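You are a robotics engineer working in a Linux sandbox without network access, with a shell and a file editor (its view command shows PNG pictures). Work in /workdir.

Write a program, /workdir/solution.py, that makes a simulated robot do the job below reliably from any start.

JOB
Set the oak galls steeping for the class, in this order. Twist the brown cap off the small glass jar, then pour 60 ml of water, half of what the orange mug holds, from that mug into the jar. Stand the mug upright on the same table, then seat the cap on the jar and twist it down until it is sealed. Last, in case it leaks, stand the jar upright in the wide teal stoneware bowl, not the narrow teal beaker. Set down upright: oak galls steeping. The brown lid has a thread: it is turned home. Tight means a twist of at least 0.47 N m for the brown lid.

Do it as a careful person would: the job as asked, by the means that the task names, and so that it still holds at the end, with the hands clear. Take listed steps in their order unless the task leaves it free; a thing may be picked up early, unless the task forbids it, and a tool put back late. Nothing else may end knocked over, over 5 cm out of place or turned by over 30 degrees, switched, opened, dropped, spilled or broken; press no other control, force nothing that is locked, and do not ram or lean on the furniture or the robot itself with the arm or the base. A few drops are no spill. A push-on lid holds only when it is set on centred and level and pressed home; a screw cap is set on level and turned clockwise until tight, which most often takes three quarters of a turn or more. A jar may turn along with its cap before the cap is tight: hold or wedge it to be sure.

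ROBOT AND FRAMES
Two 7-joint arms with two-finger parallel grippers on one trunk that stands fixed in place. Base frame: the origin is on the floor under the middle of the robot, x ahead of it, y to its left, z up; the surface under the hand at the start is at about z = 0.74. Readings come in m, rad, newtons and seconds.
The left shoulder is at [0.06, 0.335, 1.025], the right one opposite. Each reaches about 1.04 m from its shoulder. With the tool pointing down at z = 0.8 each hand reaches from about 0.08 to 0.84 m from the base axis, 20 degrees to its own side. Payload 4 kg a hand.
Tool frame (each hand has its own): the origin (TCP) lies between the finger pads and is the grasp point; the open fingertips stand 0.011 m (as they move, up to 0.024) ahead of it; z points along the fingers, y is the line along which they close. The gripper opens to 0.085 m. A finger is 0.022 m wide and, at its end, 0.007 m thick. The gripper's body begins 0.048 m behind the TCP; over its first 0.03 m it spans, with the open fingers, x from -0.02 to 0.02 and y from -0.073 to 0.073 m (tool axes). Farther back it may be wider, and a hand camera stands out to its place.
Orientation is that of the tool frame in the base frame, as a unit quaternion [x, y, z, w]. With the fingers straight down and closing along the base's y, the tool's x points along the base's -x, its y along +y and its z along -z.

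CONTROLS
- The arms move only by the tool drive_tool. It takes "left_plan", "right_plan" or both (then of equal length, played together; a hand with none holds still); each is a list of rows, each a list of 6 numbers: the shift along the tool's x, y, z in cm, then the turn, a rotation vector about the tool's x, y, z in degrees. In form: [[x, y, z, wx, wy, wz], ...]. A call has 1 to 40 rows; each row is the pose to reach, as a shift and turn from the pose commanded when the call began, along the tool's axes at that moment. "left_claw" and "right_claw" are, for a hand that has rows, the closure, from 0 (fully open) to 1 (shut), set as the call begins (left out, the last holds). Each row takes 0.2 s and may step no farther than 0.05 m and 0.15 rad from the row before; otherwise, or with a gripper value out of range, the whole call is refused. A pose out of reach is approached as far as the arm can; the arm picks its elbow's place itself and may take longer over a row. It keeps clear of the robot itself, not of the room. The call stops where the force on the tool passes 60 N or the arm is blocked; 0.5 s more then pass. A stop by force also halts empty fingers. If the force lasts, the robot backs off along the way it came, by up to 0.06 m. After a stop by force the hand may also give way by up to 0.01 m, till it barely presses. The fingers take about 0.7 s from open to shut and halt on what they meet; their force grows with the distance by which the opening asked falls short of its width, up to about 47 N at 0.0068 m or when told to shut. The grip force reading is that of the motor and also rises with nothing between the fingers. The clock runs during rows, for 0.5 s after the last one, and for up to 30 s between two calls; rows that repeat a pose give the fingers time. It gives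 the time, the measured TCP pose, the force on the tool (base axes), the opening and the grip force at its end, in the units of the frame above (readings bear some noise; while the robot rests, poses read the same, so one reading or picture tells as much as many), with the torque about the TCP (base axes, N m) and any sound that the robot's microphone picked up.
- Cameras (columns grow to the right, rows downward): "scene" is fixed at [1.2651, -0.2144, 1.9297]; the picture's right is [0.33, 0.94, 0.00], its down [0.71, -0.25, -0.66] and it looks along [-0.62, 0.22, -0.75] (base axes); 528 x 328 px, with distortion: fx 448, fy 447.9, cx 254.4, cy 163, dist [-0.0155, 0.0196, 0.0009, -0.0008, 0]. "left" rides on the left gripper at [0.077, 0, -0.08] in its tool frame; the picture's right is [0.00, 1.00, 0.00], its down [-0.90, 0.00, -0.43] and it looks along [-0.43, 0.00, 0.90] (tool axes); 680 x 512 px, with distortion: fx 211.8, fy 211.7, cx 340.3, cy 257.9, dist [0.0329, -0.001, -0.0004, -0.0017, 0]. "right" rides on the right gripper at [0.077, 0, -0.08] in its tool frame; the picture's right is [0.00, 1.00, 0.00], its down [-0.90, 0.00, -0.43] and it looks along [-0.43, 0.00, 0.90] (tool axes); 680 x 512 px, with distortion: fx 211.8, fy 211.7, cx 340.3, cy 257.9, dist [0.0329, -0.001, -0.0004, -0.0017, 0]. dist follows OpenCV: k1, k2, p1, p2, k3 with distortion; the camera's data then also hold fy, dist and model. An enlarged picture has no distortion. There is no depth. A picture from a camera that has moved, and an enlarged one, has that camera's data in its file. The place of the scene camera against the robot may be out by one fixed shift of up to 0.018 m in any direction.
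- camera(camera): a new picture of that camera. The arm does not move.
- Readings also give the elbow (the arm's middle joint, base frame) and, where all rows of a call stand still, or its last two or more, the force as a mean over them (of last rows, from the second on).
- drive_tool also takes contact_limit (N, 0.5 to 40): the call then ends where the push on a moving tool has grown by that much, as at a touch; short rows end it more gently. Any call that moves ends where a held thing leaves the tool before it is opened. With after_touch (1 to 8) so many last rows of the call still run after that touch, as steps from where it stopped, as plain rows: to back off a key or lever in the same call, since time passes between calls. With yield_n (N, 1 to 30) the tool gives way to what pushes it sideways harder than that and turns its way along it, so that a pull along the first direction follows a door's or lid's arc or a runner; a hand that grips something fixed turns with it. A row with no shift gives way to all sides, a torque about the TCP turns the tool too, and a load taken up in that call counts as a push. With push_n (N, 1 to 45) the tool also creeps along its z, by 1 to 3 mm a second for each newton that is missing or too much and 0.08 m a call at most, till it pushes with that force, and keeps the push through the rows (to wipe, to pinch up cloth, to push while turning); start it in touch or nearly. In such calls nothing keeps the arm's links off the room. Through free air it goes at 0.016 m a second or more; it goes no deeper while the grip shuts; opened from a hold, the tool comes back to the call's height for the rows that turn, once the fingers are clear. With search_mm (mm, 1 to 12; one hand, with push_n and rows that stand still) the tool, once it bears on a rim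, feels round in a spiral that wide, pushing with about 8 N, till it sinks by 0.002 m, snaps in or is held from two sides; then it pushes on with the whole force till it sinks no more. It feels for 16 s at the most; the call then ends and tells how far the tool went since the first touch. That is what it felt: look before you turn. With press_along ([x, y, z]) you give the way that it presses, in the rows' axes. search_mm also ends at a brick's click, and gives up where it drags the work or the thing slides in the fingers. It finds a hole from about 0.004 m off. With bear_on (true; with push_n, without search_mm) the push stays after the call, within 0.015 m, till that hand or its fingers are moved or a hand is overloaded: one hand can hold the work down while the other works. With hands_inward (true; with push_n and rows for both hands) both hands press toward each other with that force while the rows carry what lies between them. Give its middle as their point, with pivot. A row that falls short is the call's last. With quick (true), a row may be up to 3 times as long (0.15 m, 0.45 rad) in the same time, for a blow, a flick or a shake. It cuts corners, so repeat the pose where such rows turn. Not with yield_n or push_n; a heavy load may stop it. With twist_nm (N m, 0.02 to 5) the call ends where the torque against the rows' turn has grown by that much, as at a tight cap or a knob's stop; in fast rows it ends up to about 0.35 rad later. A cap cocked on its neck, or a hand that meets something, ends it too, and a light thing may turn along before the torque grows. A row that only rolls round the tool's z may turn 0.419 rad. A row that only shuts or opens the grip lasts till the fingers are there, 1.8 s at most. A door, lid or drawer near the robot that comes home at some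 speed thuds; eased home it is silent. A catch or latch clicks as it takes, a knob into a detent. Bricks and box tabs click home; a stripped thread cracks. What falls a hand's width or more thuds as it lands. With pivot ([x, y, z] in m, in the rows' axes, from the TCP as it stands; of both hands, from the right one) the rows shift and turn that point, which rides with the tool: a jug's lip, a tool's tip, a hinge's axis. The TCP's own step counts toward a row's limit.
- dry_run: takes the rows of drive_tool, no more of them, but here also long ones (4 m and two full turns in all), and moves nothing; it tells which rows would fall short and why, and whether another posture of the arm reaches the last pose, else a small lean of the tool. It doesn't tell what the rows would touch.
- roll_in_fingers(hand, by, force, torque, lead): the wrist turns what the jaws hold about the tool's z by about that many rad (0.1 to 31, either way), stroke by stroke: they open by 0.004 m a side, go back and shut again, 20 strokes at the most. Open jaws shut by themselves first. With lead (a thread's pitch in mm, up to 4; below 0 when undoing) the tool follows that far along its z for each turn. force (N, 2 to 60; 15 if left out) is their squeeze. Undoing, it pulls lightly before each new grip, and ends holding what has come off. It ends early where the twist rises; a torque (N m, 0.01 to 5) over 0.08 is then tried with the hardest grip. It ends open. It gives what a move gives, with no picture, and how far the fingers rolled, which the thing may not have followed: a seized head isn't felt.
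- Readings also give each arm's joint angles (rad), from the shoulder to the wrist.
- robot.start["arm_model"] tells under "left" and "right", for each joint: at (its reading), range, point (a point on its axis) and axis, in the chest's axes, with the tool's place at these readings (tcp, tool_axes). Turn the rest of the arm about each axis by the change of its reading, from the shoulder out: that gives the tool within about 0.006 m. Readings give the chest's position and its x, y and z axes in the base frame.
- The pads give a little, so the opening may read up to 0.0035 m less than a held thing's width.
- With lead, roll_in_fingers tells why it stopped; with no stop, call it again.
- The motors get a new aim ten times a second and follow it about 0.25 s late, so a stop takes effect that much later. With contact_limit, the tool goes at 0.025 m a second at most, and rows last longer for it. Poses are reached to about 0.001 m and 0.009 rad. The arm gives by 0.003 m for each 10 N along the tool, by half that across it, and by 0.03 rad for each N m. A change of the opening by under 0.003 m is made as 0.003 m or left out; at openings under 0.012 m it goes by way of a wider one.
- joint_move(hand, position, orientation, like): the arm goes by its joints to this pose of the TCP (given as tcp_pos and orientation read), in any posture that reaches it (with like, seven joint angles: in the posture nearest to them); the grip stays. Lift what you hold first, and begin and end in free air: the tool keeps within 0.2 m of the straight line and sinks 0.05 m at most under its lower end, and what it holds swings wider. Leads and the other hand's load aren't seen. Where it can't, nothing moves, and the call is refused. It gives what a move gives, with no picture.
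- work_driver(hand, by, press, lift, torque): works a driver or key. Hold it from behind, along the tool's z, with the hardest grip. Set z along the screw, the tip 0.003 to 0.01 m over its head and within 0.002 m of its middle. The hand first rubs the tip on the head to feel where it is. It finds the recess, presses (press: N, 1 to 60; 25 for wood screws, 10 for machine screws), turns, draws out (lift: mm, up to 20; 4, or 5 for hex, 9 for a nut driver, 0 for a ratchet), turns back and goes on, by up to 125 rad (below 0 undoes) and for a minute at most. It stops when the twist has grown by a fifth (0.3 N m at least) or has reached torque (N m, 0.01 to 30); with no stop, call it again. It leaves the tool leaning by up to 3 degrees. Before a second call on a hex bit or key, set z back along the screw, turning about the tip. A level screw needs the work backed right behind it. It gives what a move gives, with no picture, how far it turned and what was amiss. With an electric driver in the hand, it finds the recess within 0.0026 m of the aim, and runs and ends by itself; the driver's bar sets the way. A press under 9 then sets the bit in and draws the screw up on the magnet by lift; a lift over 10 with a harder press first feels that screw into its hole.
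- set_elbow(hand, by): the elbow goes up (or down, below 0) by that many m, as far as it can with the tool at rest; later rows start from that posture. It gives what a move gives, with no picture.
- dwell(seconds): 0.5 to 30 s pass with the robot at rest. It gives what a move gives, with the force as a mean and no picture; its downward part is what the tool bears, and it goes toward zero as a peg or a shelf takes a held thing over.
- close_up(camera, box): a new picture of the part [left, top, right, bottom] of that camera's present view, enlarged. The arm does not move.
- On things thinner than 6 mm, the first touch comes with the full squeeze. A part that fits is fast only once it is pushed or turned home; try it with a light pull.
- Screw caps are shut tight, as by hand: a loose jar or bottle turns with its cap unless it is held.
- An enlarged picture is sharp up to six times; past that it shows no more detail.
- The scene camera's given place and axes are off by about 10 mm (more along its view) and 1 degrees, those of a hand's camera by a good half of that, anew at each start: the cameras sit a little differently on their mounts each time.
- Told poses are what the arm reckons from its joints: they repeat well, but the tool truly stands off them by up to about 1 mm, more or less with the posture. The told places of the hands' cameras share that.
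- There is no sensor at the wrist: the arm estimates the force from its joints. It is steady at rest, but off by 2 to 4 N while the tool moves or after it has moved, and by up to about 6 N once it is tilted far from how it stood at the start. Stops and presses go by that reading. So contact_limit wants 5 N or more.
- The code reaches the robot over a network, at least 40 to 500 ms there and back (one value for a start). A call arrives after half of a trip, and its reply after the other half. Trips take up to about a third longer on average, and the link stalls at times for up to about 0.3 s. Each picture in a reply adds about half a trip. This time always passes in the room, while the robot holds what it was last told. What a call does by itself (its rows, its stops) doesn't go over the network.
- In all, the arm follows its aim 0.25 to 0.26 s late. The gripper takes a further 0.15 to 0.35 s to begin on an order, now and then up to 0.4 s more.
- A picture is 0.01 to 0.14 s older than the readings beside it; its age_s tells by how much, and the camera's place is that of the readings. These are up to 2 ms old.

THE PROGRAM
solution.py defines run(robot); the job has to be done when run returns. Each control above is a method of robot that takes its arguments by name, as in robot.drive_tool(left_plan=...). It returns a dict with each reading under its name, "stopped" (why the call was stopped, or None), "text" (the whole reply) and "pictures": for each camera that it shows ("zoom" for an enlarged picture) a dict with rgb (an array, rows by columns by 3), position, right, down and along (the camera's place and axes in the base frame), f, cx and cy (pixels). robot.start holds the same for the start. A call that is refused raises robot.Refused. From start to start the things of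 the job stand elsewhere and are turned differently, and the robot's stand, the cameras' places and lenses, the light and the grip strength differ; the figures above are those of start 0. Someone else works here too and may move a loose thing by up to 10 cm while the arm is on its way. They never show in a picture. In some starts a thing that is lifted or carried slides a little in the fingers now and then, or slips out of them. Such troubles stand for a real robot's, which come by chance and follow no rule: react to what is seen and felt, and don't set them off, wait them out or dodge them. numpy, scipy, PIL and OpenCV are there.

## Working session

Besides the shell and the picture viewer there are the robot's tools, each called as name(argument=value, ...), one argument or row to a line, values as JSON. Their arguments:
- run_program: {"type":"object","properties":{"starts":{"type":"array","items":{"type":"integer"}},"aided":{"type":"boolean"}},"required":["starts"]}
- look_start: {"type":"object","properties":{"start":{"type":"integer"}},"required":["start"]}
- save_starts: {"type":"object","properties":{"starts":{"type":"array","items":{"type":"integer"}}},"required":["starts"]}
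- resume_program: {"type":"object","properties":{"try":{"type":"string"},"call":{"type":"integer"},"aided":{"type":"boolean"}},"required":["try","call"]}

Start 0 reads:
time: 0.0
left_tcp_pos: [0.4022, 0.2222, 1.1588]
left_orientation: [0.001, 1.0, 0.0, 0.0]
left_contact_force: [0.0, 0.0, 0.0]
left_moment: [0.0, 0.0, 0.0]
left_grip_width: 0.0851
left_finger_force: 0.1
left_joint angles: [-0.059, 0.131, -0.428, 1.37, 0.054, 1.653, 2.782]
left_elbow: [0.1119, 0.3392, 1.4419]
right_tcp_pos: [0.429, -0.1656, 1.1017]
right_orientation: [0.0, 1.0, 0.0, 0.001]
right_contact_force: [0.0, 0.0, 0.0]
right_moment: [0.0, 0.0, 0.0]
right_grip_width: 0.0851
right_finger_force: 0.0
right_joint angles: [-0.157, 0.304, -0.799, 1.414, 0.216, 1.511, 2.512]
right_elbow: [0.1789, -0.3561, 1.428]
chest position: [0.0001, -0.0001, 1.0248]
chest axes: [[1.0, -0.0004, 0.0], [0.0004, 1.0, 0.0], [0.0, 0.0, 1.0]]
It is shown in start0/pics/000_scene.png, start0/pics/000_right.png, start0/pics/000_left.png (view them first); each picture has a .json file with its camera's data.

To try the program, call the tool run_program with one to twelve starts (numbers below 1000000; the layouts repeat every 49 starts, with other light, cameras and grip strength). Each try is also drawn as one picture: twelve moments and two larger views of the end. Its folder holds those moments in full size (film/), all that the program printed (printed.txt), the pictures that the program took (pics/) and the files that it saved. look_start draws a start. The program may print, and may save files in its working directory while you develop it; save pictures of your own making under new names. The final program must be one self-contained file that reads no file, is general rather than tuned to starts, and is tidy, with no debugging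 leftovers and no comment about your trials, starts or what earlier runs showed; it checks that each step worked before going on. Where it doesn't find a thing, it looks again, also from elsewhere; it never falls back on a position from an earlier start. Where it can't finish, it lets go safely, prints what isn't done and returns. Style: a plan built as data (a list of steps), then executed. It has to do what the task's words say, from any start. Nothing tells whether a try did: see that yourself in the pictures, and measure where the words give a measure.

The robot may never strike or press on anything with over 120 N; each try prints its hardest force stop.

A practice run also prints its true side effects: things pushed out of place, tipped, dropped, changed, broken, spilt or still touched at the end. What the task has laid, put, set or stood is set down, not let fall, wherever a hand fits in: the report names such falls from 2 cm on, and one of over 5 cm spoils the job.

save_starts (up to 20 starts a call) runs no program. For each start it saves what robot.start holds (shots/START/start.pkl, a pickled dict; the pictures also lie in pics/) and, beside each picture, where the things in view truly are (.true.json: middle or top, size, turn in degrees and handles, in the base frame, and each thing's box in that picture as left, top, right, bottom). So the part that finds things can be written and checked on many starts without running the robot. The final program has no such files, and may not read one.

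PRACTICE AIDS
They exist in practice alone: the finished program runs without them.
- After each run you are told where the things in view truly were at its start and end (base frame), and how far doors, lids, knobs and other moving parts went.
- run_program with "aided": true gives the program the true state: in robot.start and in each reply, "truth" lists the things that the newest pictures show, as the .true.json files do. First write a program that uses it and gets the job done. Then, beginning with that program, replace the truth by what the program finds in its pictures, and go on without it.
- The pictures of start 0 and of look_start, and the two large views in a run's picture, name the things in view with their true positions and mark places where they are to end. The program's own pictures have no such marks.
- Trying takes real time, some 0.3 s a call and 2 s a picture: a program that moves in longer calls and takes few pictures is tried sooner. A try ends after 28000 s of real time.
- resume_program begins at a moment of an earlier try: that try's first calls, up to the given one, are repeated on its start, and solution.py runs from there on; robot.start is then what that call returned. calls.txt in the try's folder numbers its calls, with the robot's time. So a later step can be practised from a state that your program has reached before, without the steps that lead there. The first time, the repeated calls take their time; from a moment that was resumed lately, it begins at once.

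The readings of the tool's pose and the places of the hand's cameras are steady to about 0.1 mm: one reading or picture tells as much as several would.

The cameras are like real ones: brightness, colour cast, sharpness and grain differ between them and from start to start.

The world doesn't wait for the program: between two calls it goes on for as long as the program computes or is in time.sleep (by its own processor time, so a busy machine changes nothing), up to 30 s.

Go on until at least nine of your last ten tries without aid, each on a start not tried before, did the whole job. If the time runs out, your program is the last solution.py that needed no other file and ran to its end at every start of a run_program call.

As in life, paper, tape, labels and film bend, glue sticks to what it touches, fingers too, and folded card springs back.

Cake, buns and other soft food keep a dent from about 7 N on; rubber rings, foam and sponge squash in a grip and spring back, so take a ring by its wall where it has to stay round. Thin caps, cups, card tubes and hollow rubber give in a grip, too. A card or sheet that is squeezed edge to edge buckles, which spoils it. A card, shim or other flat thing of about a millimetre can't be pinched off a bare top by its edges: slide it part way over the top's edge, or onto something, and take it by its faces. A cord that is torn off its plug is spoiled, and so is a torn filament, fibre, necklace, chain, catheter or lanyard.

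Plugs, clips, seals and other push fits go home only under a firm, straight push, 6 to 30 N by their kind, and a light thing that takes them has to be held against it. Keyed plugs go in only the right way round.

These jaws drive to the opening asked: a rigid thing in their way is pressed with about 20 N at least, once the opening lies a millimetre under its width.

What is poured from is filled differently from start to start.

```bash
cd /workdir; ls -laR . | head -50; cat start0/pics/*.json; nproc; free -g; python3 -c "import cv2, scipy, numpy; print(cv2.__version__, scipy.__version__, numpy.__version__)"; pip list 2>/dev/null
```

```text
.:
total 16
drwxr-xr-x  4 agent agent 4096 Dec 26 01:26 .
drwxr-xr-x 22 root  root  4096 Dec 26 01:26 ..
drwxr-xr-x  2 agent agent 4096 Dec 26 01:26 pics
drwxr-xr-x  3 agent agent 4096 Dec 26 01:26 start0

./pics:
total 8
drwxr-xr-x 2 agent agent 4096 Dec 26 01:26 .
drwxr-xr-x 4 agent agent 4096 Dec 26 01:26 ..

./start0:
total 12
drwxr-xr-x 3 agent agent 4096 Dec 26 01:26 .
drwxr-xr-x 4 agent agent 4096 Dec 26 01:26 ..
drwxr-xr-x 2 agent agent 4096 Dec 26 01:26 pics

./start0/pics:
total 1260
drwxr-xr-x 2 agent agent   4096 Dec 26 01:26 .
drwxr-xr-x 3 agent agent   4096 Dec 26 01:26 ..
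-rw-r--r-- 1 agent agent    272 Jan  1  1970 000_left.json
-rw-r--r-- 1 agent agent 484770 Jan  1  1970 000_left.png
-rw-r--r-- 1 agent agent    275 Jan  1  1970 000_right.json
-rw-r--r-- 1 agent agent 492347 Jan  1  1970 000_right.png
-rw-r--r-- 1 agent agent    276 Jan  1  1970 000_scene.json
-rw-r--r-- 1 agent agent 284864 Jan  1  1970 000_scene.png
{"position": [0.3262, 0.2226, 1.2388], "right": [0.0012, 1.0, 0.0005], "down": [0.9031, -0.0013, 0.4295], "along": [0.4295, -0.0, -0.9031], "f": 211.8, "cx": 340.3, "cy": 257.9, "fy": 211.7, "dist": [0.0329, -0.001, -0.0004, -0.0017, 0], "model": "radial", "age_s": 0.038}{"position": [0.3523, -0.1657, 1.1819], "right": [-0.0005, 1.0, 0.0007], "down": [0.9022, 0.0001, 0.4314], "along": [0.4314, 0.0009, -0.9022], "f": 211.8, "cx": 340.3, "cy": 257.9, "fy": 211.7, "dist": [0.0329, -0.001, -0.0004, -0.0017, 0], "model": "radial", "age_s": 0.036}{"position": [1.2651, -0.2144, 1.9297], "right": [0.3312, 0.9436, 0.0], "down": [0.7093, -0.249, -0.6594], "along": [-0.6222, 0.2184, -0.7518], "f": 448.0, "cx": 254.4, "cy": 163.0, "fy": 447.9, "dist": [-0.0155, 0.0196, 0.0009, -0.0008, 0], "model": "radial", "age_s": 0.099}2
               total        used        free      shared  buff/cache   available
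Mem:               3           0           3           0           0           3
Swap:              0           0           0
4.12.0 1.16.1 2.3.5
```

View /workdir/start0/pics/000_scene.png

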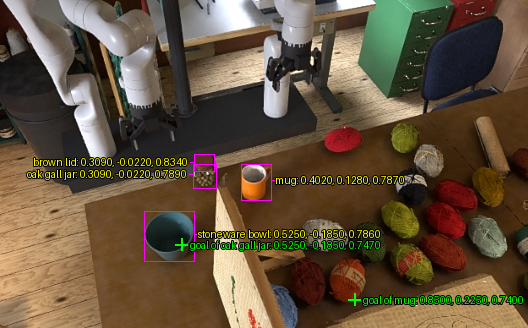

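View /workdir/start0/pics/000_right.png

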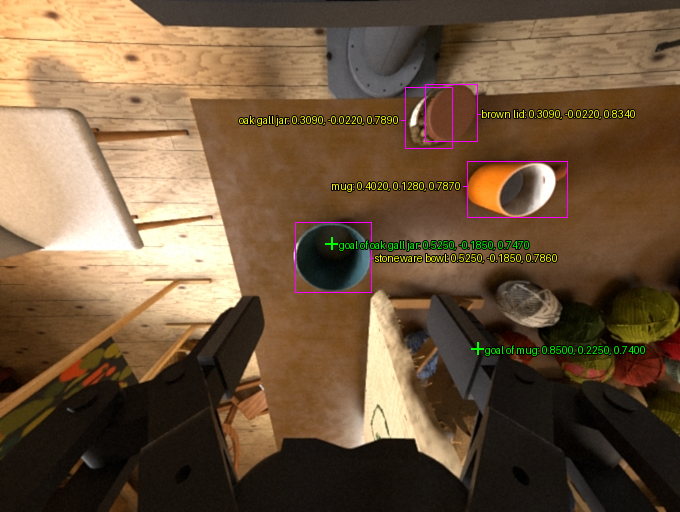

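View /workdir/start0/pics/000_left.png

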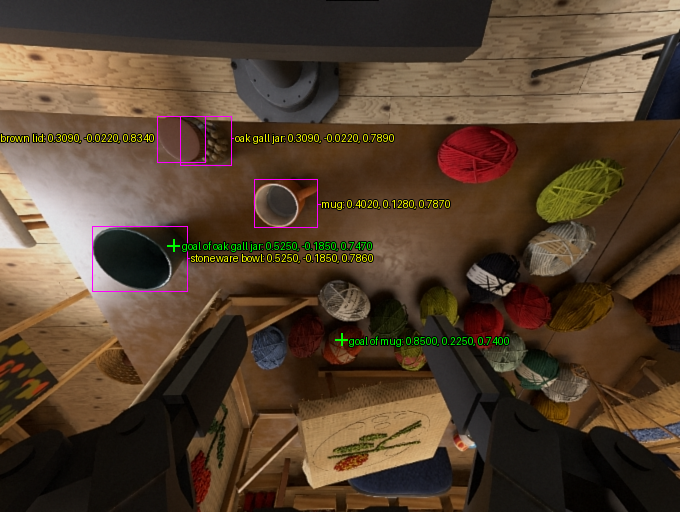

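save_starts(
  starts=[0,1,2,3,4,5,6,7,8,9,10,11,12,13,14,15,16,17,18,19],
)

```text
shots/0: start.pkl, pics/000_scene.true.json, pics/000_right.true.json, pics/000_left.true.json
shots/1: start.pkl, pics/000_scene.true.json, pics/000_right.true.json, pics/000_left.true.json
shots/2: start.pkl, pics/000_scene.true.json, pics/000_right.true.json, pics/000_left.true.json
shots/3: start.pkl, pics/000_scene.true.json, pics/000_right.true.json, pics/000_left.true.json
shots/4: start.pkl, pics/000_scene.true.json, pics/000_right.true.json, pics/000_left.true.json
shots/5: start.pkl, pics/000_scene.true.json, pics/000_right.true.json, pics/000_left.true.json
shots/6: start.pkl, pics/000_scene.true.json, pics/000_right.true.json, pics/000_left.true.json
shots/7: start.pkl, pics/000_scene.true.json, pics/000_right.true.json, pics/000_left.true.json
shots/8: start.pkl, pics/000_scene.true.json, pics/000_right.true.json, pics/000_left.true.json
shots/9: start.pkl, pics/000_scene.true.json, pics/000_right.true.json, pics/000_left.true.json
shots/10: start.pkl, pics/000_scene.true.json, pics/000_right.true.json, pics/000_left.true.json
shots/11: start.pkl, pics/000_scene.true.json, pics/000_right.true.json, pics/000_left.true.json
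shots/12: start.pkl, pics/000_scene.true.json, pics/000_right.true.json, pics/000_left.true.json
shots/13: start.pkl, pics/000_scene.true.json, pics/000_right.true.json, pics/000_left.true.json
shots/14: start.pkl, pics/000_scene.true.json, pics/000_right.true.json, pics/000_left.true.json
shots/15: start.pkl, pics/000_scene.true.json, pics/000_right.true.json, pics/000_left.true.json
shots/16: start.pkl, pics/000_scene.true.json, pics/000_right.true.json, pics/000_left.true.json
shots/17: start.pkl, pics/000_scene.true.json, pics/000_right.true.json, pics/000_left.true.json
shots/18: start.pkl, pics/000_scene.true.json, pics/000_right.true.json, pics/000_left.true.json
shots/19: start.pkl, pics/000_scene.true.json, pics/000_right.true.json, pics/000_left.true.json
```

```bash
cd /workdir; ls -R shots/0; cat shots/0/pics/000_scene.true.json; echo; cat shots/1/pics/000_left.true.json; python3 -c "
import pickle
s=pickle.load(open('shots/0/start.pkl','rb'))
for k,v in s.items():
    if k=='pictures':
        for c,p in v.items(): print(c,{a:(b.shape if hasattr(b,'shape') and b.ndim>1 else b) for a,b in p.items()})
    else: print(k,repr(v))
"
```

```text
shots/0:
pics
start.pkl

shots/0/pics:
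000_left.json
000_left.png
000_left.true.json
000_right.json
000_right.png
000_right.true.json
000_scene.json
000_scene.png
000_scene.true.json
{"time_s": 0.0, "things": [{"name": "oak gall jar", "centre": [0.309, -0.022, 0.789], "size": [0.07, 0.07, 0.098], "yaw": -60.0, "tilt": 0, "foot_top_z": [0.74, 0.838], "box": [193, 164, 216, 188]}, {"name": "mug", "centre": [0.402, 0.128, 0.787], "size": [0.116, 0.078, 0.095], "yaw": 113.0, "tilt": 0, "foot_top_z": [0.74, 0.835], "handles": [[0.381, 0.178, 0.795]], "box": [241, 164, 271, 200]}, {"name": "far class table", "top": [0.85, 0.225, 0.74], "size": [1.1, 1.23], "yaw": 180.0}, {"name": "stoneware bowl", "centre": [0.525, -0.185, 0.786], "size": [0.14, 0.133, 0.091], "yaw": -90.0, "tilt": 0, "foot_top_z": [0.74, 0.831], "box": [144, 211, 194, 261]}, {"name": "brown lid", "centre": [0.309, -0.022, 0.834], "size": [0.06, 0.059, 0.015], "yaw": -60.0, "tilt": 0, "foot_top_z": [0.826, 0.841], "box": [194, 154, 214, 171]}]}
{"time_s": 0.0, "things": [{"name": "oak gall jar", "centre": [0.649, -0.166, 0.789], "size": [0.07, 0.07, 0.098], "yaw": -14.0, "tilt": 0, "foot_top_z": [0.74, 0.838], "box": [224, 291, 260, 315]}, {"name": "mug", "centre": [0.494, 0.066, 0.787], "size": [0.116, 0.078, 0.095], "yaw": 138.0, "tilt": 0, "foot_top_z": [0.74, 0.835], "handles": [[0.454, 0.101, 0.795]], "box": [304, 239, 347, 289]}, {"name": "stoneware bowl", "centre": [0.419, -0.152, 0.786], "size": [0.14, 0.133, 0.091], "yaw": 94.0, "tilt": 0, "foot_top_z": [0.74, 0.831], "box": [177, 195, 256, 264]}, {"name": "brown lid", "centre": [0.649, -0.166, 0.834], "size": [0.06, 0.059, 0.015], "yaw": -14.0, "tilt": 0, "foot_top_z": [0.826, 0.841], "box": [219, 312, 240, 330]}]}stopped None
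text 'time: 0.0\nleft_tcp_pos: [0.4022, 0.2222, 1.1588]\nleft_orientation: [0.001, 1.0, 0.0, 0.0]\nleft_contact_force: [0.0, 0.0, 0.0]\nleft_moment: [0.0, 0.0, 0.0]\nleft_grip_width: 0.0851\nleft_finger_force: 0.1\nleft_joint angles: [-0.059, 0.131, -0.428, 1.37, 0.054, 1.653, 2.782]\nleft_elbow: [0.1119, 0.3392, 1.4419]\nright_tcp_pos: [0.429, -0.1656, 1.1017]\nright_orientation: [0.0, 1.0, 0.0, 0.001]\nright_contact_force: [0.0, 0.0, 0.0]\nright_moment: [0.0, 0.0, 0.0]\nright_grip_width: 0.0851\nright_finger_force: 0.0\nright_joint angles: [-0.157, 0.304, -0.799, 1.414, 0.216, 1.511, 2.512]\nright_elbow: [0.1789, -0.3561, 1.428]\nchest position: [0.0001, -0.0001, 1.0248]\nchest axes: [[1.0, -0.0004, 0.0], [0.0004, 1.0, 0.0], [0.0, 0.0, 1.0]]'
time 0.0
left_tcp_pos [0.4022, 0.2222, 1.1588]
left_orientation [0.001, 1.0, 0.0, 0.0]
left_contact_force [0.0, 0.0, 0.0]
left_moment [0.0, 0.0, 0.0]
left_grip_width 0.0851
left_finger_force 0.1
left_joint angles [-0.059, 0.131, -0.428, 1.37, 0.054, 1.653, 2.782]
left_elbow [0.1119, 0.3392, 1.4419]
right_tcp_pos [0.429, -0.1656, 1.1017]
right_orientation [0.0, 1.0, 0.0, 0.001]
right_contact_force [0.0, 0.0, 0.0]
right_moment [0.0, 0.0, 0.0]
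right_grip_width 0.0851
right_finger_force 0.0
right_joint angles [-0.157, 0.304, -0.799, 1.414, 0.216, 1.511, 2.512]
right_elbow [0.1789, -0.3561, 1.428]
chest position [0.0001, -0.0001, 1.0248]
chest axes [[1.0, -0.0004, 0.0], [0.0004, 1.0, 0.0], [0.0, 0.0, 1.0]]
scene {'position': array([ 1.2651, -0.2144,  1.9297]), 'right': array([0.3312, 0.9436, 0.    ]), 'down': array([ 0.7093, -0.249 , -0.6594]), 'along': array([-0.6222,  0.2184, -0.7518]), 'f': 448.0, 'cx': 254.4, 'cy': 163.0, 'fy': 447.9, 'dist': array([-0.0155,  0.0196,  0.0009, -0.0008,  0.    ]), 'model': 'radial', 'age_s': 0.099, 'rgb': (328, 528, 3)}
right {'position': array([ 0.3523, -0.1657,  1.1819]), 'right': array([-5.e-04,  1.e+00,  7.e-04]), 'down': array([9.022e-01, 1.000e-04, 4.314e-01]), 'along': array([ 4.314e-01,  9.000e-04, -9.022e-01]), 'f': 211.8, 'cx': 340.3, 'cy': 257.9, 'fy': 211.7, 'dist': array([ 0.0329, -0.001 , -0.0004, -0.0017,  0.    ]), 'model': 'radial', 'age_s': 0.036, 'rgb': (512, 680, 3)}
left {'position': array([0.3262, 0.2226, 1.2388]), 'right': array([1.2e-03, 1.0e+00, 5.0e-04]), 'down': array([ 0.9031, -0.0013,  0.4295]), 'along': array([ 0.4295, -0.    , -0.9031]), 'f': 211.8, 'cx': 340.3, 'cy': 257.9, 'fy': 211.7, 'dist': array([ 0.0329, -0.001 , -0.0004, -0.0017,  0.    ]), 'model': 'radial', 'age_s': 0.038, 'rgb': (512, 680, 3)}
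arm_model {'left': {'at': [-0.05882, 0.13038, -0.42691, 1.37061, 0.05428, 1.65283, 2.78205], 'range': [[-3.05433, 3.05433], [-2.19911, 2.19911], [-3.05433, 3.05433], [0.03491, 2.53073], [-3.05433, 3.05433], [-2.04204, 2.04204], [-3.05433, 3.05433]], 'point': [[0.06, 0.33, -0.1284], [0.0597, 0.3354, 0.0], [0.0866, 0.3433, 0.2086], [0.1117, 0.339, 0.4175], [0.3038, 0.2598, 0.4348], [0.4025, 0.2224, 0.4434], [0.4023, 0.2223, 0.2759]], 'axis': [[0.0, 0.0, -1.0], [-0.0588, 0.9983, 0.0], [0.1298, 0.0076, 0.9915], [0.3564, 0.9328, -0.0539], [0.9326, -0.3516, 0.0812], [0.3527, 0.9357, 0.0002], [-0.0007, 0.0005, -1.0]], 'slides': [False, False, False, False, False, False, False], 'tcp': [0.4022, 0.2224, 0.1339], 'tool_axes': [[-1.0, 0.001, 0.0007], [0.001, 1.0, 0.0005], [-0.0007, 0.0005, -1.0]]}, 'right': {'at': [-0.15708, 0.30421, -0.79884, 1.41354, 0.21677, 1.51233, 2.51153], 'range': [[-3.05433, 3.05433], [-2.19911, 2.19911], [-3.05433, 3.05433], [0.03491, 2.53073], [-3.05433, 3.05433], [-2.04204, 2.04204], [-3.05433, 3.05433]], 'point': [[0.06, -0.33, -0.1284], [0.0592, -0.3353, 0.0], [0.1204, -0.3515, 0.2007], [0.1791, -0.3562, 0.4028], [0.3435, -0.2284, 0.3923], [0.4288, -0.1659, 0.3862], [0.4289, -0.1656, 0.2188]], 'axis': [[0.0, 0.0, 1.0], [0.1564, 0.9877, 0.0], [-0.2959, 0.0468, -0.9541], [-0.5662, 0.7958, 0.2147], [-0.8062, -0.5889, 0.0571], [-0.5899, 0.8075, 0.0], [-0.0011, -0.0008, 1.0]], 'slides': [False, False, False, False, False, False, False], 'tcp': [0.429, -0.1655, 0.0767], 'tool_axes': [[-1.0, -0.0008, -0.0011], [-0.0008, 1.0, 0.0008], [0.0011, 0.0008, -1.0]]}}
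```

save_starts(
  starts=[20,21,22,23,24,25,26,27,28,29,30,31,32,33,34,35,36,37,38,39],
)

```text
shots/20: start.pkl, pics/000_scene.true.json, pics/000_right.true.json, pics/000_left.true.json
shots/21: start.pkl, pics/000_scene.true.json, pics/000_right.true.json, pics/000_left.true.json
shots/22: start.pkl, pics/000_scene.true.json, pics/000_right.true.json, pics/000_left.true.json
shots/23: start.pkl, pics/000_scene.true.json, pics/000_right.true.json, pics/000_left.true.json
shots/24: start.pkl, pics/000_scene.true.json, pics/000_right.true.json, pics/000_left.true.json
shots/25: start.pkl, pics/000_scene.true.json, pics/000_right.true.json, pics/000_left.true.json
shots/26: start.pkl, pics/000_scene.true.json, pics/000_right.true.json, pics/000_left.true.json
shots/27: start.pkl, pics/000_scene.true.json, pics/000_right.true.json, pics/000_left.true.json
shots/28: start.pkl, pics/000_scene.true.json, pics/000_right.true.json, pics/000_left.true.json
shots/29: start.pkl, pics/000_scene.true.json, pics/000_right.true.json, pics/000_left.true.json
shots/30: start.pkl, pics/000_scene.true.json, pics/000_right.true.json, pics/000_left.true.json
shots/31: start.pkl, pics/000_scene.true.json, pics/000_right.true.json, pics/000_left.true.json
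shots/32: start.pkl, pics/000_scene.true.json, pics/000_right.true.json, pics/000_left.true.json
shots/33: start.pkl, pics/000_scene.true.json, pics/000_right.true.json, pics/000_left.true.json
shots/34: start.pkl, pics/000_scene.true.json, pics/000_right.true.json, pics/000_left.true.json
shots/35: start.pkl, pics/000_scene.true.json, pics/000_right.true.json, pics/000_left.true.json
shots/36: start.pkl, pics/000_scene.true.json, pics/000_right.true.json, pics/000_left.true.json
shots/37: start.pkl, pics/000_scene.true.json, pics/000_right.true.json, pics/000_left.true.json
shots/38: start.pkl, pics/000_scene.true.json, pics/000_right.true.json, pics/000_left.true.json
shots/39: start.pkl, pics/000_scene.true.json, pics/000_right.true.json, pics/000_left.true.json
```

save_starts(
  starts=[40,41,42,43,44,45,46,47,48,49,50,51,52,53,54,55,56,57,58,59],
)

```text
shots/40: start.pkl, pics/000_scene.true.json, pics/000_right.true.json, pics/000_left.true.json
shots/41: start.pkl, pics/000_scene.true.json, pics/000_right.true.json, pics/000_left.true.json
shots/42: start.pkl, pics/000_scene.true.json, pics/000_right.true.json, pics/000_left.true.json
shots/43: start.pkl, pics/000_scene.true.json, pics/000_right.true.json, pics/000_left.true.json
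shots/44: start.pkl, pics/000_scene.true.json, pics/000_right.true.json, pics/000_left.true.json
shots/45: start.pkl, pics/000_scene.true.json, pics/000_right.true.json, pics/000_left.true.json
shots/46: start.pkl, pics/000_scene.true.json, pics/000_right.true.json, pics/000_left.true.json
shots/47: start.pkl, pics/000_scene.true.json, pics/000_right.true.json, pics/000_left.true.json
shots/48: start.pkl, pics/000_scene.true.json, pics/000_right.true.json, pics/000_left.true.json
shots/49: start.pkl, pics/000_scene.true.json, pics/000_right.true.json, pics/000_left.true.json
shots/50: start.pkl, pics/000_scene.true.json, pics/000_right.true.json, pics/000_left.true.json
shots/51: start.pkl, pics/000_scene.true.json, pics/000_right.true.json, pics/000_left.true.json
shots/52: start.pkl, pics/000_scene.true.json, pics/000_right.true.json, pics/000_left.true.json
shots/53: start.pkl, pics/000_scene.true.json, pics/000_right.true.json, pics/000_left.true.json
shots/54: start.pkl, pics/000_scene.true.json, pics/000_right.true.json, pics/000_left.true.json
shots/55: start.pkl, pics/000_scene.true.json, pics/000_right.true.json, pics/000_left.true.json
shots/56: start.pkl, pics/000_scene.true.json, pics/000_right.true.json, pics/000_left.true.json
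shots/57: start.pkl, pics/000_scene.true.json, pics/000_right.true.json, pics/000_left.true.json
shots/58: start.pkl, pics/000_scene.true.json, pics/000_right.true.json, pics/000_left.true.json
shots/59: start.pkl, pics/000_scene.true.json, pics/000_right.true.json, pics/000_left.true.json
```

```bash
cd /workdir; mkdir -p dev; cat > dev/lst.py <<'E'
import json,glob,pickle
for s in range(60):
    T={}
    for f in glob.glob(f'shots/{s}/pics/*.true.json'):
        for t in json.load(open(f))['things']: T[t['name']]=t
    st=pickle.load(open(f'shots/{s}/start.pkl','rb'))
    o=[]
    for n in sorted(T):
        t=T[n]
        if n=='brown lid': continue
        o.append(f"{n[:5]} {t.get('centre',t.get('top'))} {t['yaw']:.0f}"+(f" {t['size']}" if s<3 or 'table' in n else ''))
    print(s,' | '.join(o))
names={}
for s in range(60):
    for f in glob.glob(f'shots/{s}/pics/*.true.json'):
        for t in json.load(open(f))['things']: names.setdefault(t['name'],set()).add(tuple(t['size']))
print(names)
E
python3 dev/lst.py
```

```text
0 far c [0.85, 0.225, 0.74] 180 [1.1, 1.23] | mug [0.402, 0.128, 0.787] 113 [0.116, 0.078, 0.095] | oak g [0.309, -0.022, 0.789] -60 [0.07, 0.07, 0.098] | stone [0.525, -0.185, 0.786] -90 [0.14, 0.133, 0.091]
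1 mug [0.494, 0.066, 0.787] 138 [0.116, 0.078, 0.095] | oak g [0.649, -0.166, 0.789] -14 [0.07, 0.07, 0.098] | stone [0.419, -0.152, 0.786] 94 [0.14, 0.133, 0.091]
2 mug [0.381, 0.256, 0.787] -63 [0.116, 0.078, 0.095] | oak g [0.389, -0.165, 0.789] 134 [0.07, 0.07, 0.098] | stone [0.468, -0.372, 0.786] -127 [0.14, 0.133, 0.091] | yarn  [0.66, 0.192, 0.78] -120 [0.133, 0.09, 0.08]
3 mug [0.334, 0.161, 0.787] -111 | oak g [0.258, -0.151, 0.789] 86 | stone [0.577, -0.302, 0.786] 84 | yarn  [0.61, 0.242, 0.78] -120
4 far c [0.8, 0.225, 0.74] -180 [1.1, 1.23] | mug [0.4, 0.259, 0.787] 116 | oak g [0.285, -0.022, 0.789] -89 | stone [0.659, -0.219, 0.786] -72 | yarn  [0.541, 0.592, 0.78] 160
5 far c [0.8, 0.225, 0.74] -180 [1.1, 1.23] | mug [0.376, 0.201, 0.787] -61 | oak g [0.499, -0.196, 0.789] -141 | stone [0.74, -0.266, 0.786] 81 | yarn  [0.61, 0.243, 0.78] -120
6 mug [0.353, 0.228, 0.787] -167 | oak g [0.372, -0.067, 0.789] -70 | stone [0.383, -0.254, 0.786] 12
7 mug [0.282, 0.048, 0.787] -1 | oak g [0.335, -0.104, 0.789] 57 | stone [0.675, -0.201, 0.786] -159
8 far c [0.8, 0.225, 0.74] 180 [1.1, 1.23] | mug [0.336, 0.244, 0.787] -107 | oak g [0.341, 0.1, 0.789] -106 | stone [0.315, -0.315, 0.786] -27 | yarn  [0.73, 0.136, 0.78] 160
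9 far c [0.8, 0.175, 0.74] 180 [1.1, 1.23] | mug [0.336, -0.03, 0.787] -71 | oak g [0.44, -0.204, 0.789] -150 | stone [0.528, -0.355, 0.786] 21 | yarn  [0.61, 0.192, 0.78] -120
10 mug [0.36, 0.045, 0.787] -161 | oak g [0.486, -0.125, 0.789] 114 | stone [0.434, -0.27, 0.786] 81
11 far c [0.85, 0.175, 0.74] 180 [1.1, 1.23] | mug [0.556, -0.044, 0.787] 87 | oak g [0.394, -0.106, 0.789] -58 | stone [0.77, -0.408, 0.786] 87 | yarn  [0.66, 0.192, 0.78] -120
12 mug [0.32, -0.009, 0.787] 74 | oak g [0.558, -0.148, 0.789] 93 | stone [0.775, -0.264, 0.786] -56 | yarn  [0.78, 0.136, 0.78] 160
13 mug [0.353, 0.095, 0.787] -26 | oak g [0.488, -0.078, 0.789] -142 | stone [0.579, -0.353, 0.786] 125 | yarn  [0.275, 0.43, 0.78] -100
14 mug [0.331, 0.215, 0.787] -91 | oak g [0.431, -0.117, 0.789] 166 | stone [0.602, -0.295, 0.786] -117 | yarn  [0.66, 0.192, 0.78] -120
15 mug [0.287, 0.079, 0.787] 180 | oak g [0.471, -0.109, 0.789] 50 | stone [0.445, -0.27, 0.786] 6 | yarn  [0.61, 0.242, 0.78] -120
16 far c [0.8, 0.225, 0.74] 180 [1.1, 1.23] | mug [0.491, 0.069, 0.787] -8 | oak g [0.462, -0.283, 0.789] -136 | stone [0.738, -0.348, 0.786] -135 | yarn  [0.73, 0.136, 0.78] 160
17 far c [0.85, 0.225, 0.74] 180 [1.1, 1.23] | mug [0.448, 0.202, 0.787] -90 | oak g [0.558, 0.094, 0.789] -93 | stone [0.425, -0.191, 0.786] -110 | yarn  [0.66, 0.242, 0.78] -120
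18 mug [0.436, 0.123, 0.787] 162 | oak g [0.285, -0.039, 0.789] -65 | stone [0.402, -0.282, 0.786] -17 | yarn  [0.61, 0.292, 0.78] -120
19 mug [0.304, 0.182, 0.787] 154 | oak g [0.451, -0.093, 0.789] 67 | stone [0.705, -0.4, 0.786] -137
20 mug [0.318, -0.065, 0.787] -122 | oak g [0.513, -0.114, 0.789] -176 | stone [0.476, -0.356, 0.786] -91 | yarn  [0.73, 0.136, 0.78] 160
21 mug [0.328, 0.311, 0.787] -81 | oak g [0.487, -0.124, 0.789] -125 | stone [0.337, -0.153, 0.786] 172 | yarn  [0.677, 0.357, 0.78] 160
22 mug [0.491, 0.276, 0.787] -171 | oak g [0.421, -0.302, 0.789] 122 | stone [0.517, -0.125, 0.786] 115
23 mug [0.459, 0.062, 0.787] 16 | oak g [0.504, -0.08, 0.789] 74 | stone [0.695, -0.202, 0.786] -179 | yarn  [0.61, 0.243, 0.78] -120
24 far c [0.8, 0.175, 0.74] 180 [1.1, 1.23] | mug [0.256, 0.116, 0.787] -82 | oak g [0.446, 0.007, 0.789] 38 | stone [0.543, -0.383, 0.786] -53 | yarn  [0.73, 0.086, 0.78] 160
25 far c [0.8, 0.225, 0.74] 180 [1.1, 1.23] | mug [0.388, 0.07, 0.787] -102 | oak g [0.5, -0.132, 0.789] 119 | stone [0.72, -0.309, 0.786] -139
26 far c [0.8, 0.275, 0.74] 180 [1.1, 1.23] | mug [0.402, 0.018, 0.787] -176 | oak g [0.343, -0.182, 0.789] 107 | stone [0.69, -0.294, 0.786] -127 | yarn  [0.772, 0.08, 0.78] 180
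27 far c [0.8, 0.225, 0.74] -180 [1.1, 1.23] | mug [0.348, -0.053, 0.787] -95 | oak g [0.542, -0.246, 0.789] -32 | stone [0.387, -0.295, 0.786] -161 | yarn  [0.61, 0.243, 0.78] -120
28 mug [0.423, 0.325, 0.787] -61 | oak g [0.389, 0.017, 0.789] -146 | stone [0.428, -0.202, 0.786] -178 | yarn  [0.61, 0.242, 0.78] -120
29 mug [0.328, 0.231, 0.787] 87 | oak g [0.511, -0.032, 0.789] -100 | stone [0.393, -0.241, 0.786] 174 | yarn  [0.66, 0.192, 0.78] -120
30 far c [0.8, 0.225, 0.74] -180 [1.1, 1.23] | mug [0.367, 0.217, 0.787] -179 | oak g [0.265, 0.041, 0.789] -91 | stone [0.311, -0.177, 0.786] -177 | yarn  [0.677, 0.357, 0.78] 160
31 far c [0.85, 0.275, 0.74] 180 [1.1, 1.23] | mug [0.516, -0.029, 0.787] -178 | oak g [0.663, -0.124, 0.789] -66 | stone [0.546, -0.283, 0.786] 160 | yarn  [0.66, 0.292, 0.78] -120
32 mug [0.317, 0.0, 0.787] 34 | oak g [0.339, 0.125, 0.789] -17 | stone [0.691, -0.281, 0.786] 129 | yarn  [0.275, 0.53, 0.78] -100
33 mug [0.262, 0.077, 0.787] 88 | oak g [0.26, -0.089, 0.789] 87 | stone [0.56, -0.288, 0.786] 103
34 mug [0.3, 0.214, 0.787] 169 | oak g [0.332, -0.076, 0.789] -63 | stone [0.66, -0.254, 0.786] -58 | yarn  [0.73, 0.136, 0.78] 160
35 far c [0.8, 0.225, 0.74] 180 [1.1, 1.23] | mug [0.323, 0.149, 0.787] 89 | oak g [0.385, -0.086, 0.789] 140 | stone [0.678, -0.222, 0.786] 72
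36 far c [0.8, 0.225, 0.74] 180 [1.1, 1.23] | mug [0.348, 0.096, 0.787] 91 | oak g [0.334, -0.189, 0.789] -131 | stone [0.743, -0.255, 0.786] 94
37 far c [0.8, 0.275, 0.74] -180 [1.1, 1.23] | mug [0.391, 0.265, 0.787] 140 | oak g [0.282, 0.137, 0.789] -72 | stone [0.319, -0.311, 0.786] -11 | yarn  [0.762, 0.291, 0.78] 130
38 mug [0.347, -0.106, 0.787] -103 | oak g [0.571, 0.04, 0.789] 38 | stone [0.548, -0.354, 0.786] -93 | yarn  [0.66, 0.242, 0.78] -120
39 mug [0.335, 0.054, 0.787] -51 | oak g [0.477, -0.152, 0.789] 53 | stone [0.429, -0.318, 0.786] 69 | yarn  [0.66, 0.192, 0.78] -120
40 mug [0.449, 0.278, 0.787] 29 | oak g [0.374, 0.133, 0.789] -52 | stone [0.381, -0.357, 0.786] 70 | yarn  [0.66, 0.242, 0.78] -120
41 mug [0.336, 0.049, 0.787] 46 | oak g [0.526, -0.06, 0.789] -96 | stone [0.476, -0.25, 0.786] 72
42 mug [0.287, 0.305, 0.787] -127 | oak g [0.483, 0.115, 0.789] -170 | stone [0.49, -0.28, 0.786] -63 | yarn  [0.73, 0.136, 0.78] 160
43 mug [0.435, 0.225, 0.787] 175 | oak g [0.255, -0.171, 0.789] -106 | stone [0.625, -0.38, 0.786] -29
44 mug [0.315, 0.242, 0.787] 69 | oak g [0.332, -0.065, 0.789] -86 | stone [0.34, -0.403, 0.786] 3 | yarn  [0.78, 0.086, 0.78] 160
45 far c [0.8, 0.275, 0.74] 180 [1.1, 1.23] | mug [0.455, 0.264, 0.787] 29 | oak g [0.353, 0.137, 0.789] -159 | stone [0.344, -0.086, 0.786] 76 | yarn  [0.78, 0.484, 0.78] -170
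46 far c [0.8, 0.175, 0.74] 180 [1.1, 1.23] | mug [0.332, -0.018, 0.787] -27 | oak g [0.579, -0.238, 0.789] 136 | stone [0.539, -0.386, 0.786] -105 | yarn  [0.677, 0.307, 0.78] 160
47 far c [0.8, 0.175, 0.74] 180 [1.1, 1.23] | mug [0.339, 0.089, 0.787] 79 | oak g [0.535, -0.084, 0.789] 1 | stone [0.34, -0.328, 0.786] -102
48 mug [0.508, 0.353, 0.787] 65 | oak g [0.535, -0.066, 0.789] -60 | stone [0.338, -0.147, 0.786] -129 | yarn  [0.66, 0.292, 0.78] -120
49 mug [0.402, 0.128, 0.787] 113 | oak g [0.309, -0.022, 0.789] -60 | stone [0.525, -0.185, 0.786] -90 | yarn  [0.66, 0.242, 0.78] -120
50 mug [0.494, 0.066, 0.787] 138 | oak g [0.649, -0.166, 0.789] -14 | stone [0.419, -0.152, 0.786] 94 | yarn  [0.61, 0.293, 0.78] -120
51 mug [0.381, 0.256, 0.787] -63 | oak g [0.389, -0.165, 0.789] 134 | stone [0.468, -0.372, 0.786] -127 | yarn  [0.66, 0.192, 0.78] -120
52 far c [0.8, 0.225, 0.74] -180 [1.1, 1.23] | mug [0.334, 0.161, 0.787] -111 | oak g [0.258, -0.151, 0.789] 86 | stone [0.577, -0.302, 0.786] 85 | yarn  [0.729, 0.136, 0.78] 160
53 mug [0.4, 0.259, 0.787] 116 | oak g [0.285, -0.022, 0.789] -89 | stone [0.659, -0.219, 0.786] -73 | yarn  [0.61, 0.242, 0.78] -120
54 mug [0.376, 0.201, 0.787] -61 | oak g [0.499, -0.196, 0.789] -141 | stone [0.74, -0.266, 0.786] 81 | yarn  [0.73, 0.136, 0.78] 160
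55 mug [0.353, 0.228, 0.787] -167 | oak g [0.372, -0.067, 0.789] -70 | stone [0.383, -0.254, 0.786] 12
56 mug [0.282, 0.048, 0.787] -1 | oak g [0.335, -0.104, 0.789] 57 | stone [0.675, -0.201, 0.786] -159 | yarn  [0.677, 0.357, 0.78] 160
57 mug [0.336, 0.244, 0.787] -107 | oak g [0.341, 0.1, 0.789] -106 | stone [0.315, -0.315, 0.786] -27 | yarn  [0.275, 0.48, 0.78] -100
58 mug [0.336, -0.03, 0.787] -71 | oak g [0.44, -0.204, 0.789] -150 | stone [0.528, -0.355, 0.786] 21
59 mug [0.36, 0.045, 0.787] -161 | oak g [0.486, -0.125, 0.789] 114 | stone [0.434, -0.27, 0.786] 81
{'oak gall jar': {(0.07, 0.07, 0.098)}, 'mug': {(0.116, 0.078, 0.095)}, 'far class table': {(1.1, 1.23)}, 'stoneware bowl': {(0.14, 0.133, 0.091)}, 'brown lid': {(0.06, 0.059, 0.015)}, 'yarn ball': {(0.133, 0.09, 0.08)}}
```

```bash
cd /workdir; cat > dev/mont.py <<'E'
import sys,cv2,numpy as np
cam=sys.argv[1]; ss=[int(a) for a in sys.argv[3:]]; n=int(sys.argv[2])
ims=[]
for s in ss:
    im=cv2.imread(f'shots/{s}/pics/000_{cam}.png'); cv2.putText(im,str(s),(5,20),0,0.7,(0,255,255),2); ims.append(im)
while len(ims)%n: ims.append(ims[0]*0)
cv2.imwrite('dev/m.png',np.vstack([np.hstack(ims[i:i+n]) for i in range(0,len(ims),n)]))
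E
python3 dev/mont.py scene 3 1 2 3 4 5 6 7 8 9 10 11 12
```

```text
(no output)
```

View /workdir/dev/m.png

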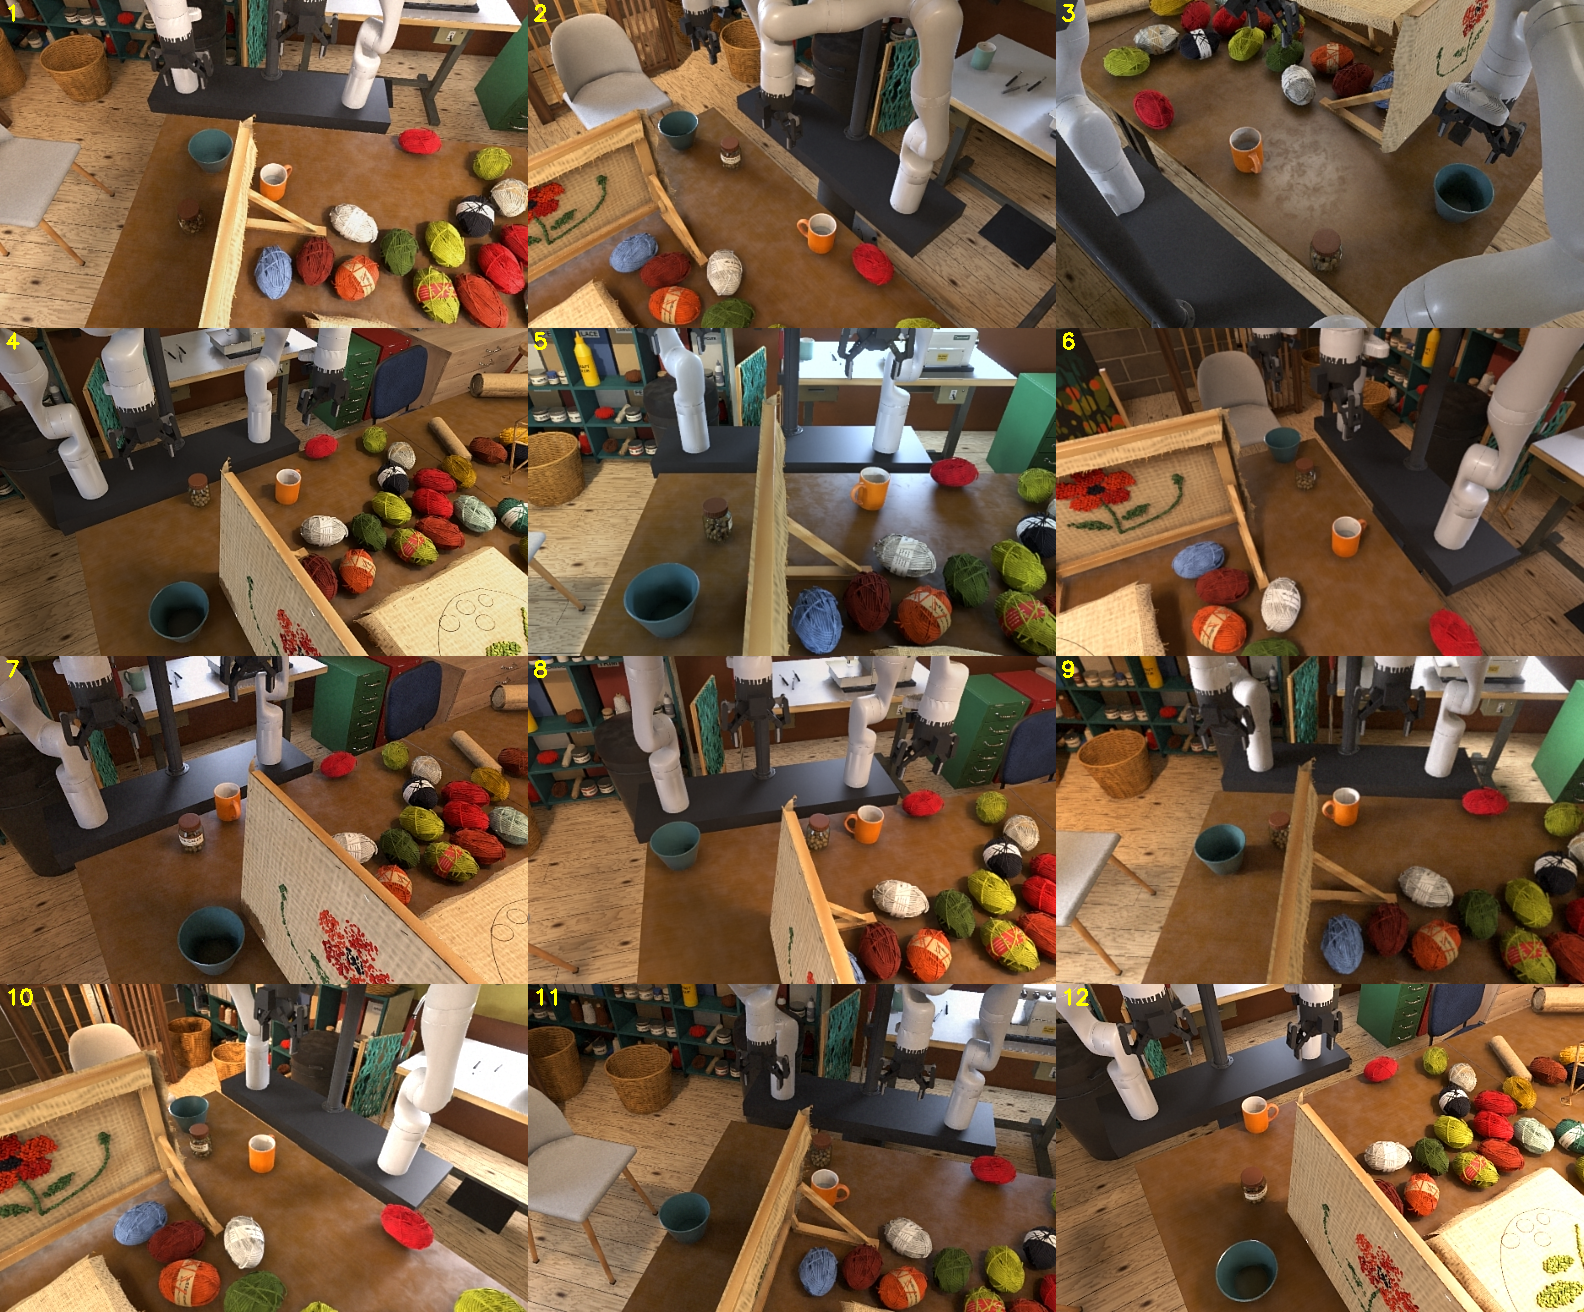

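```bash
cd /workdir; python3 dev/mont.py right 3 1 2 3 4 5 6 7 8 9; cp dev/m.png dev/m1.png;  python3 dev/mont.py left 3 1 2 3 4 5 6 7 8 9
```

```text
(no output)
```

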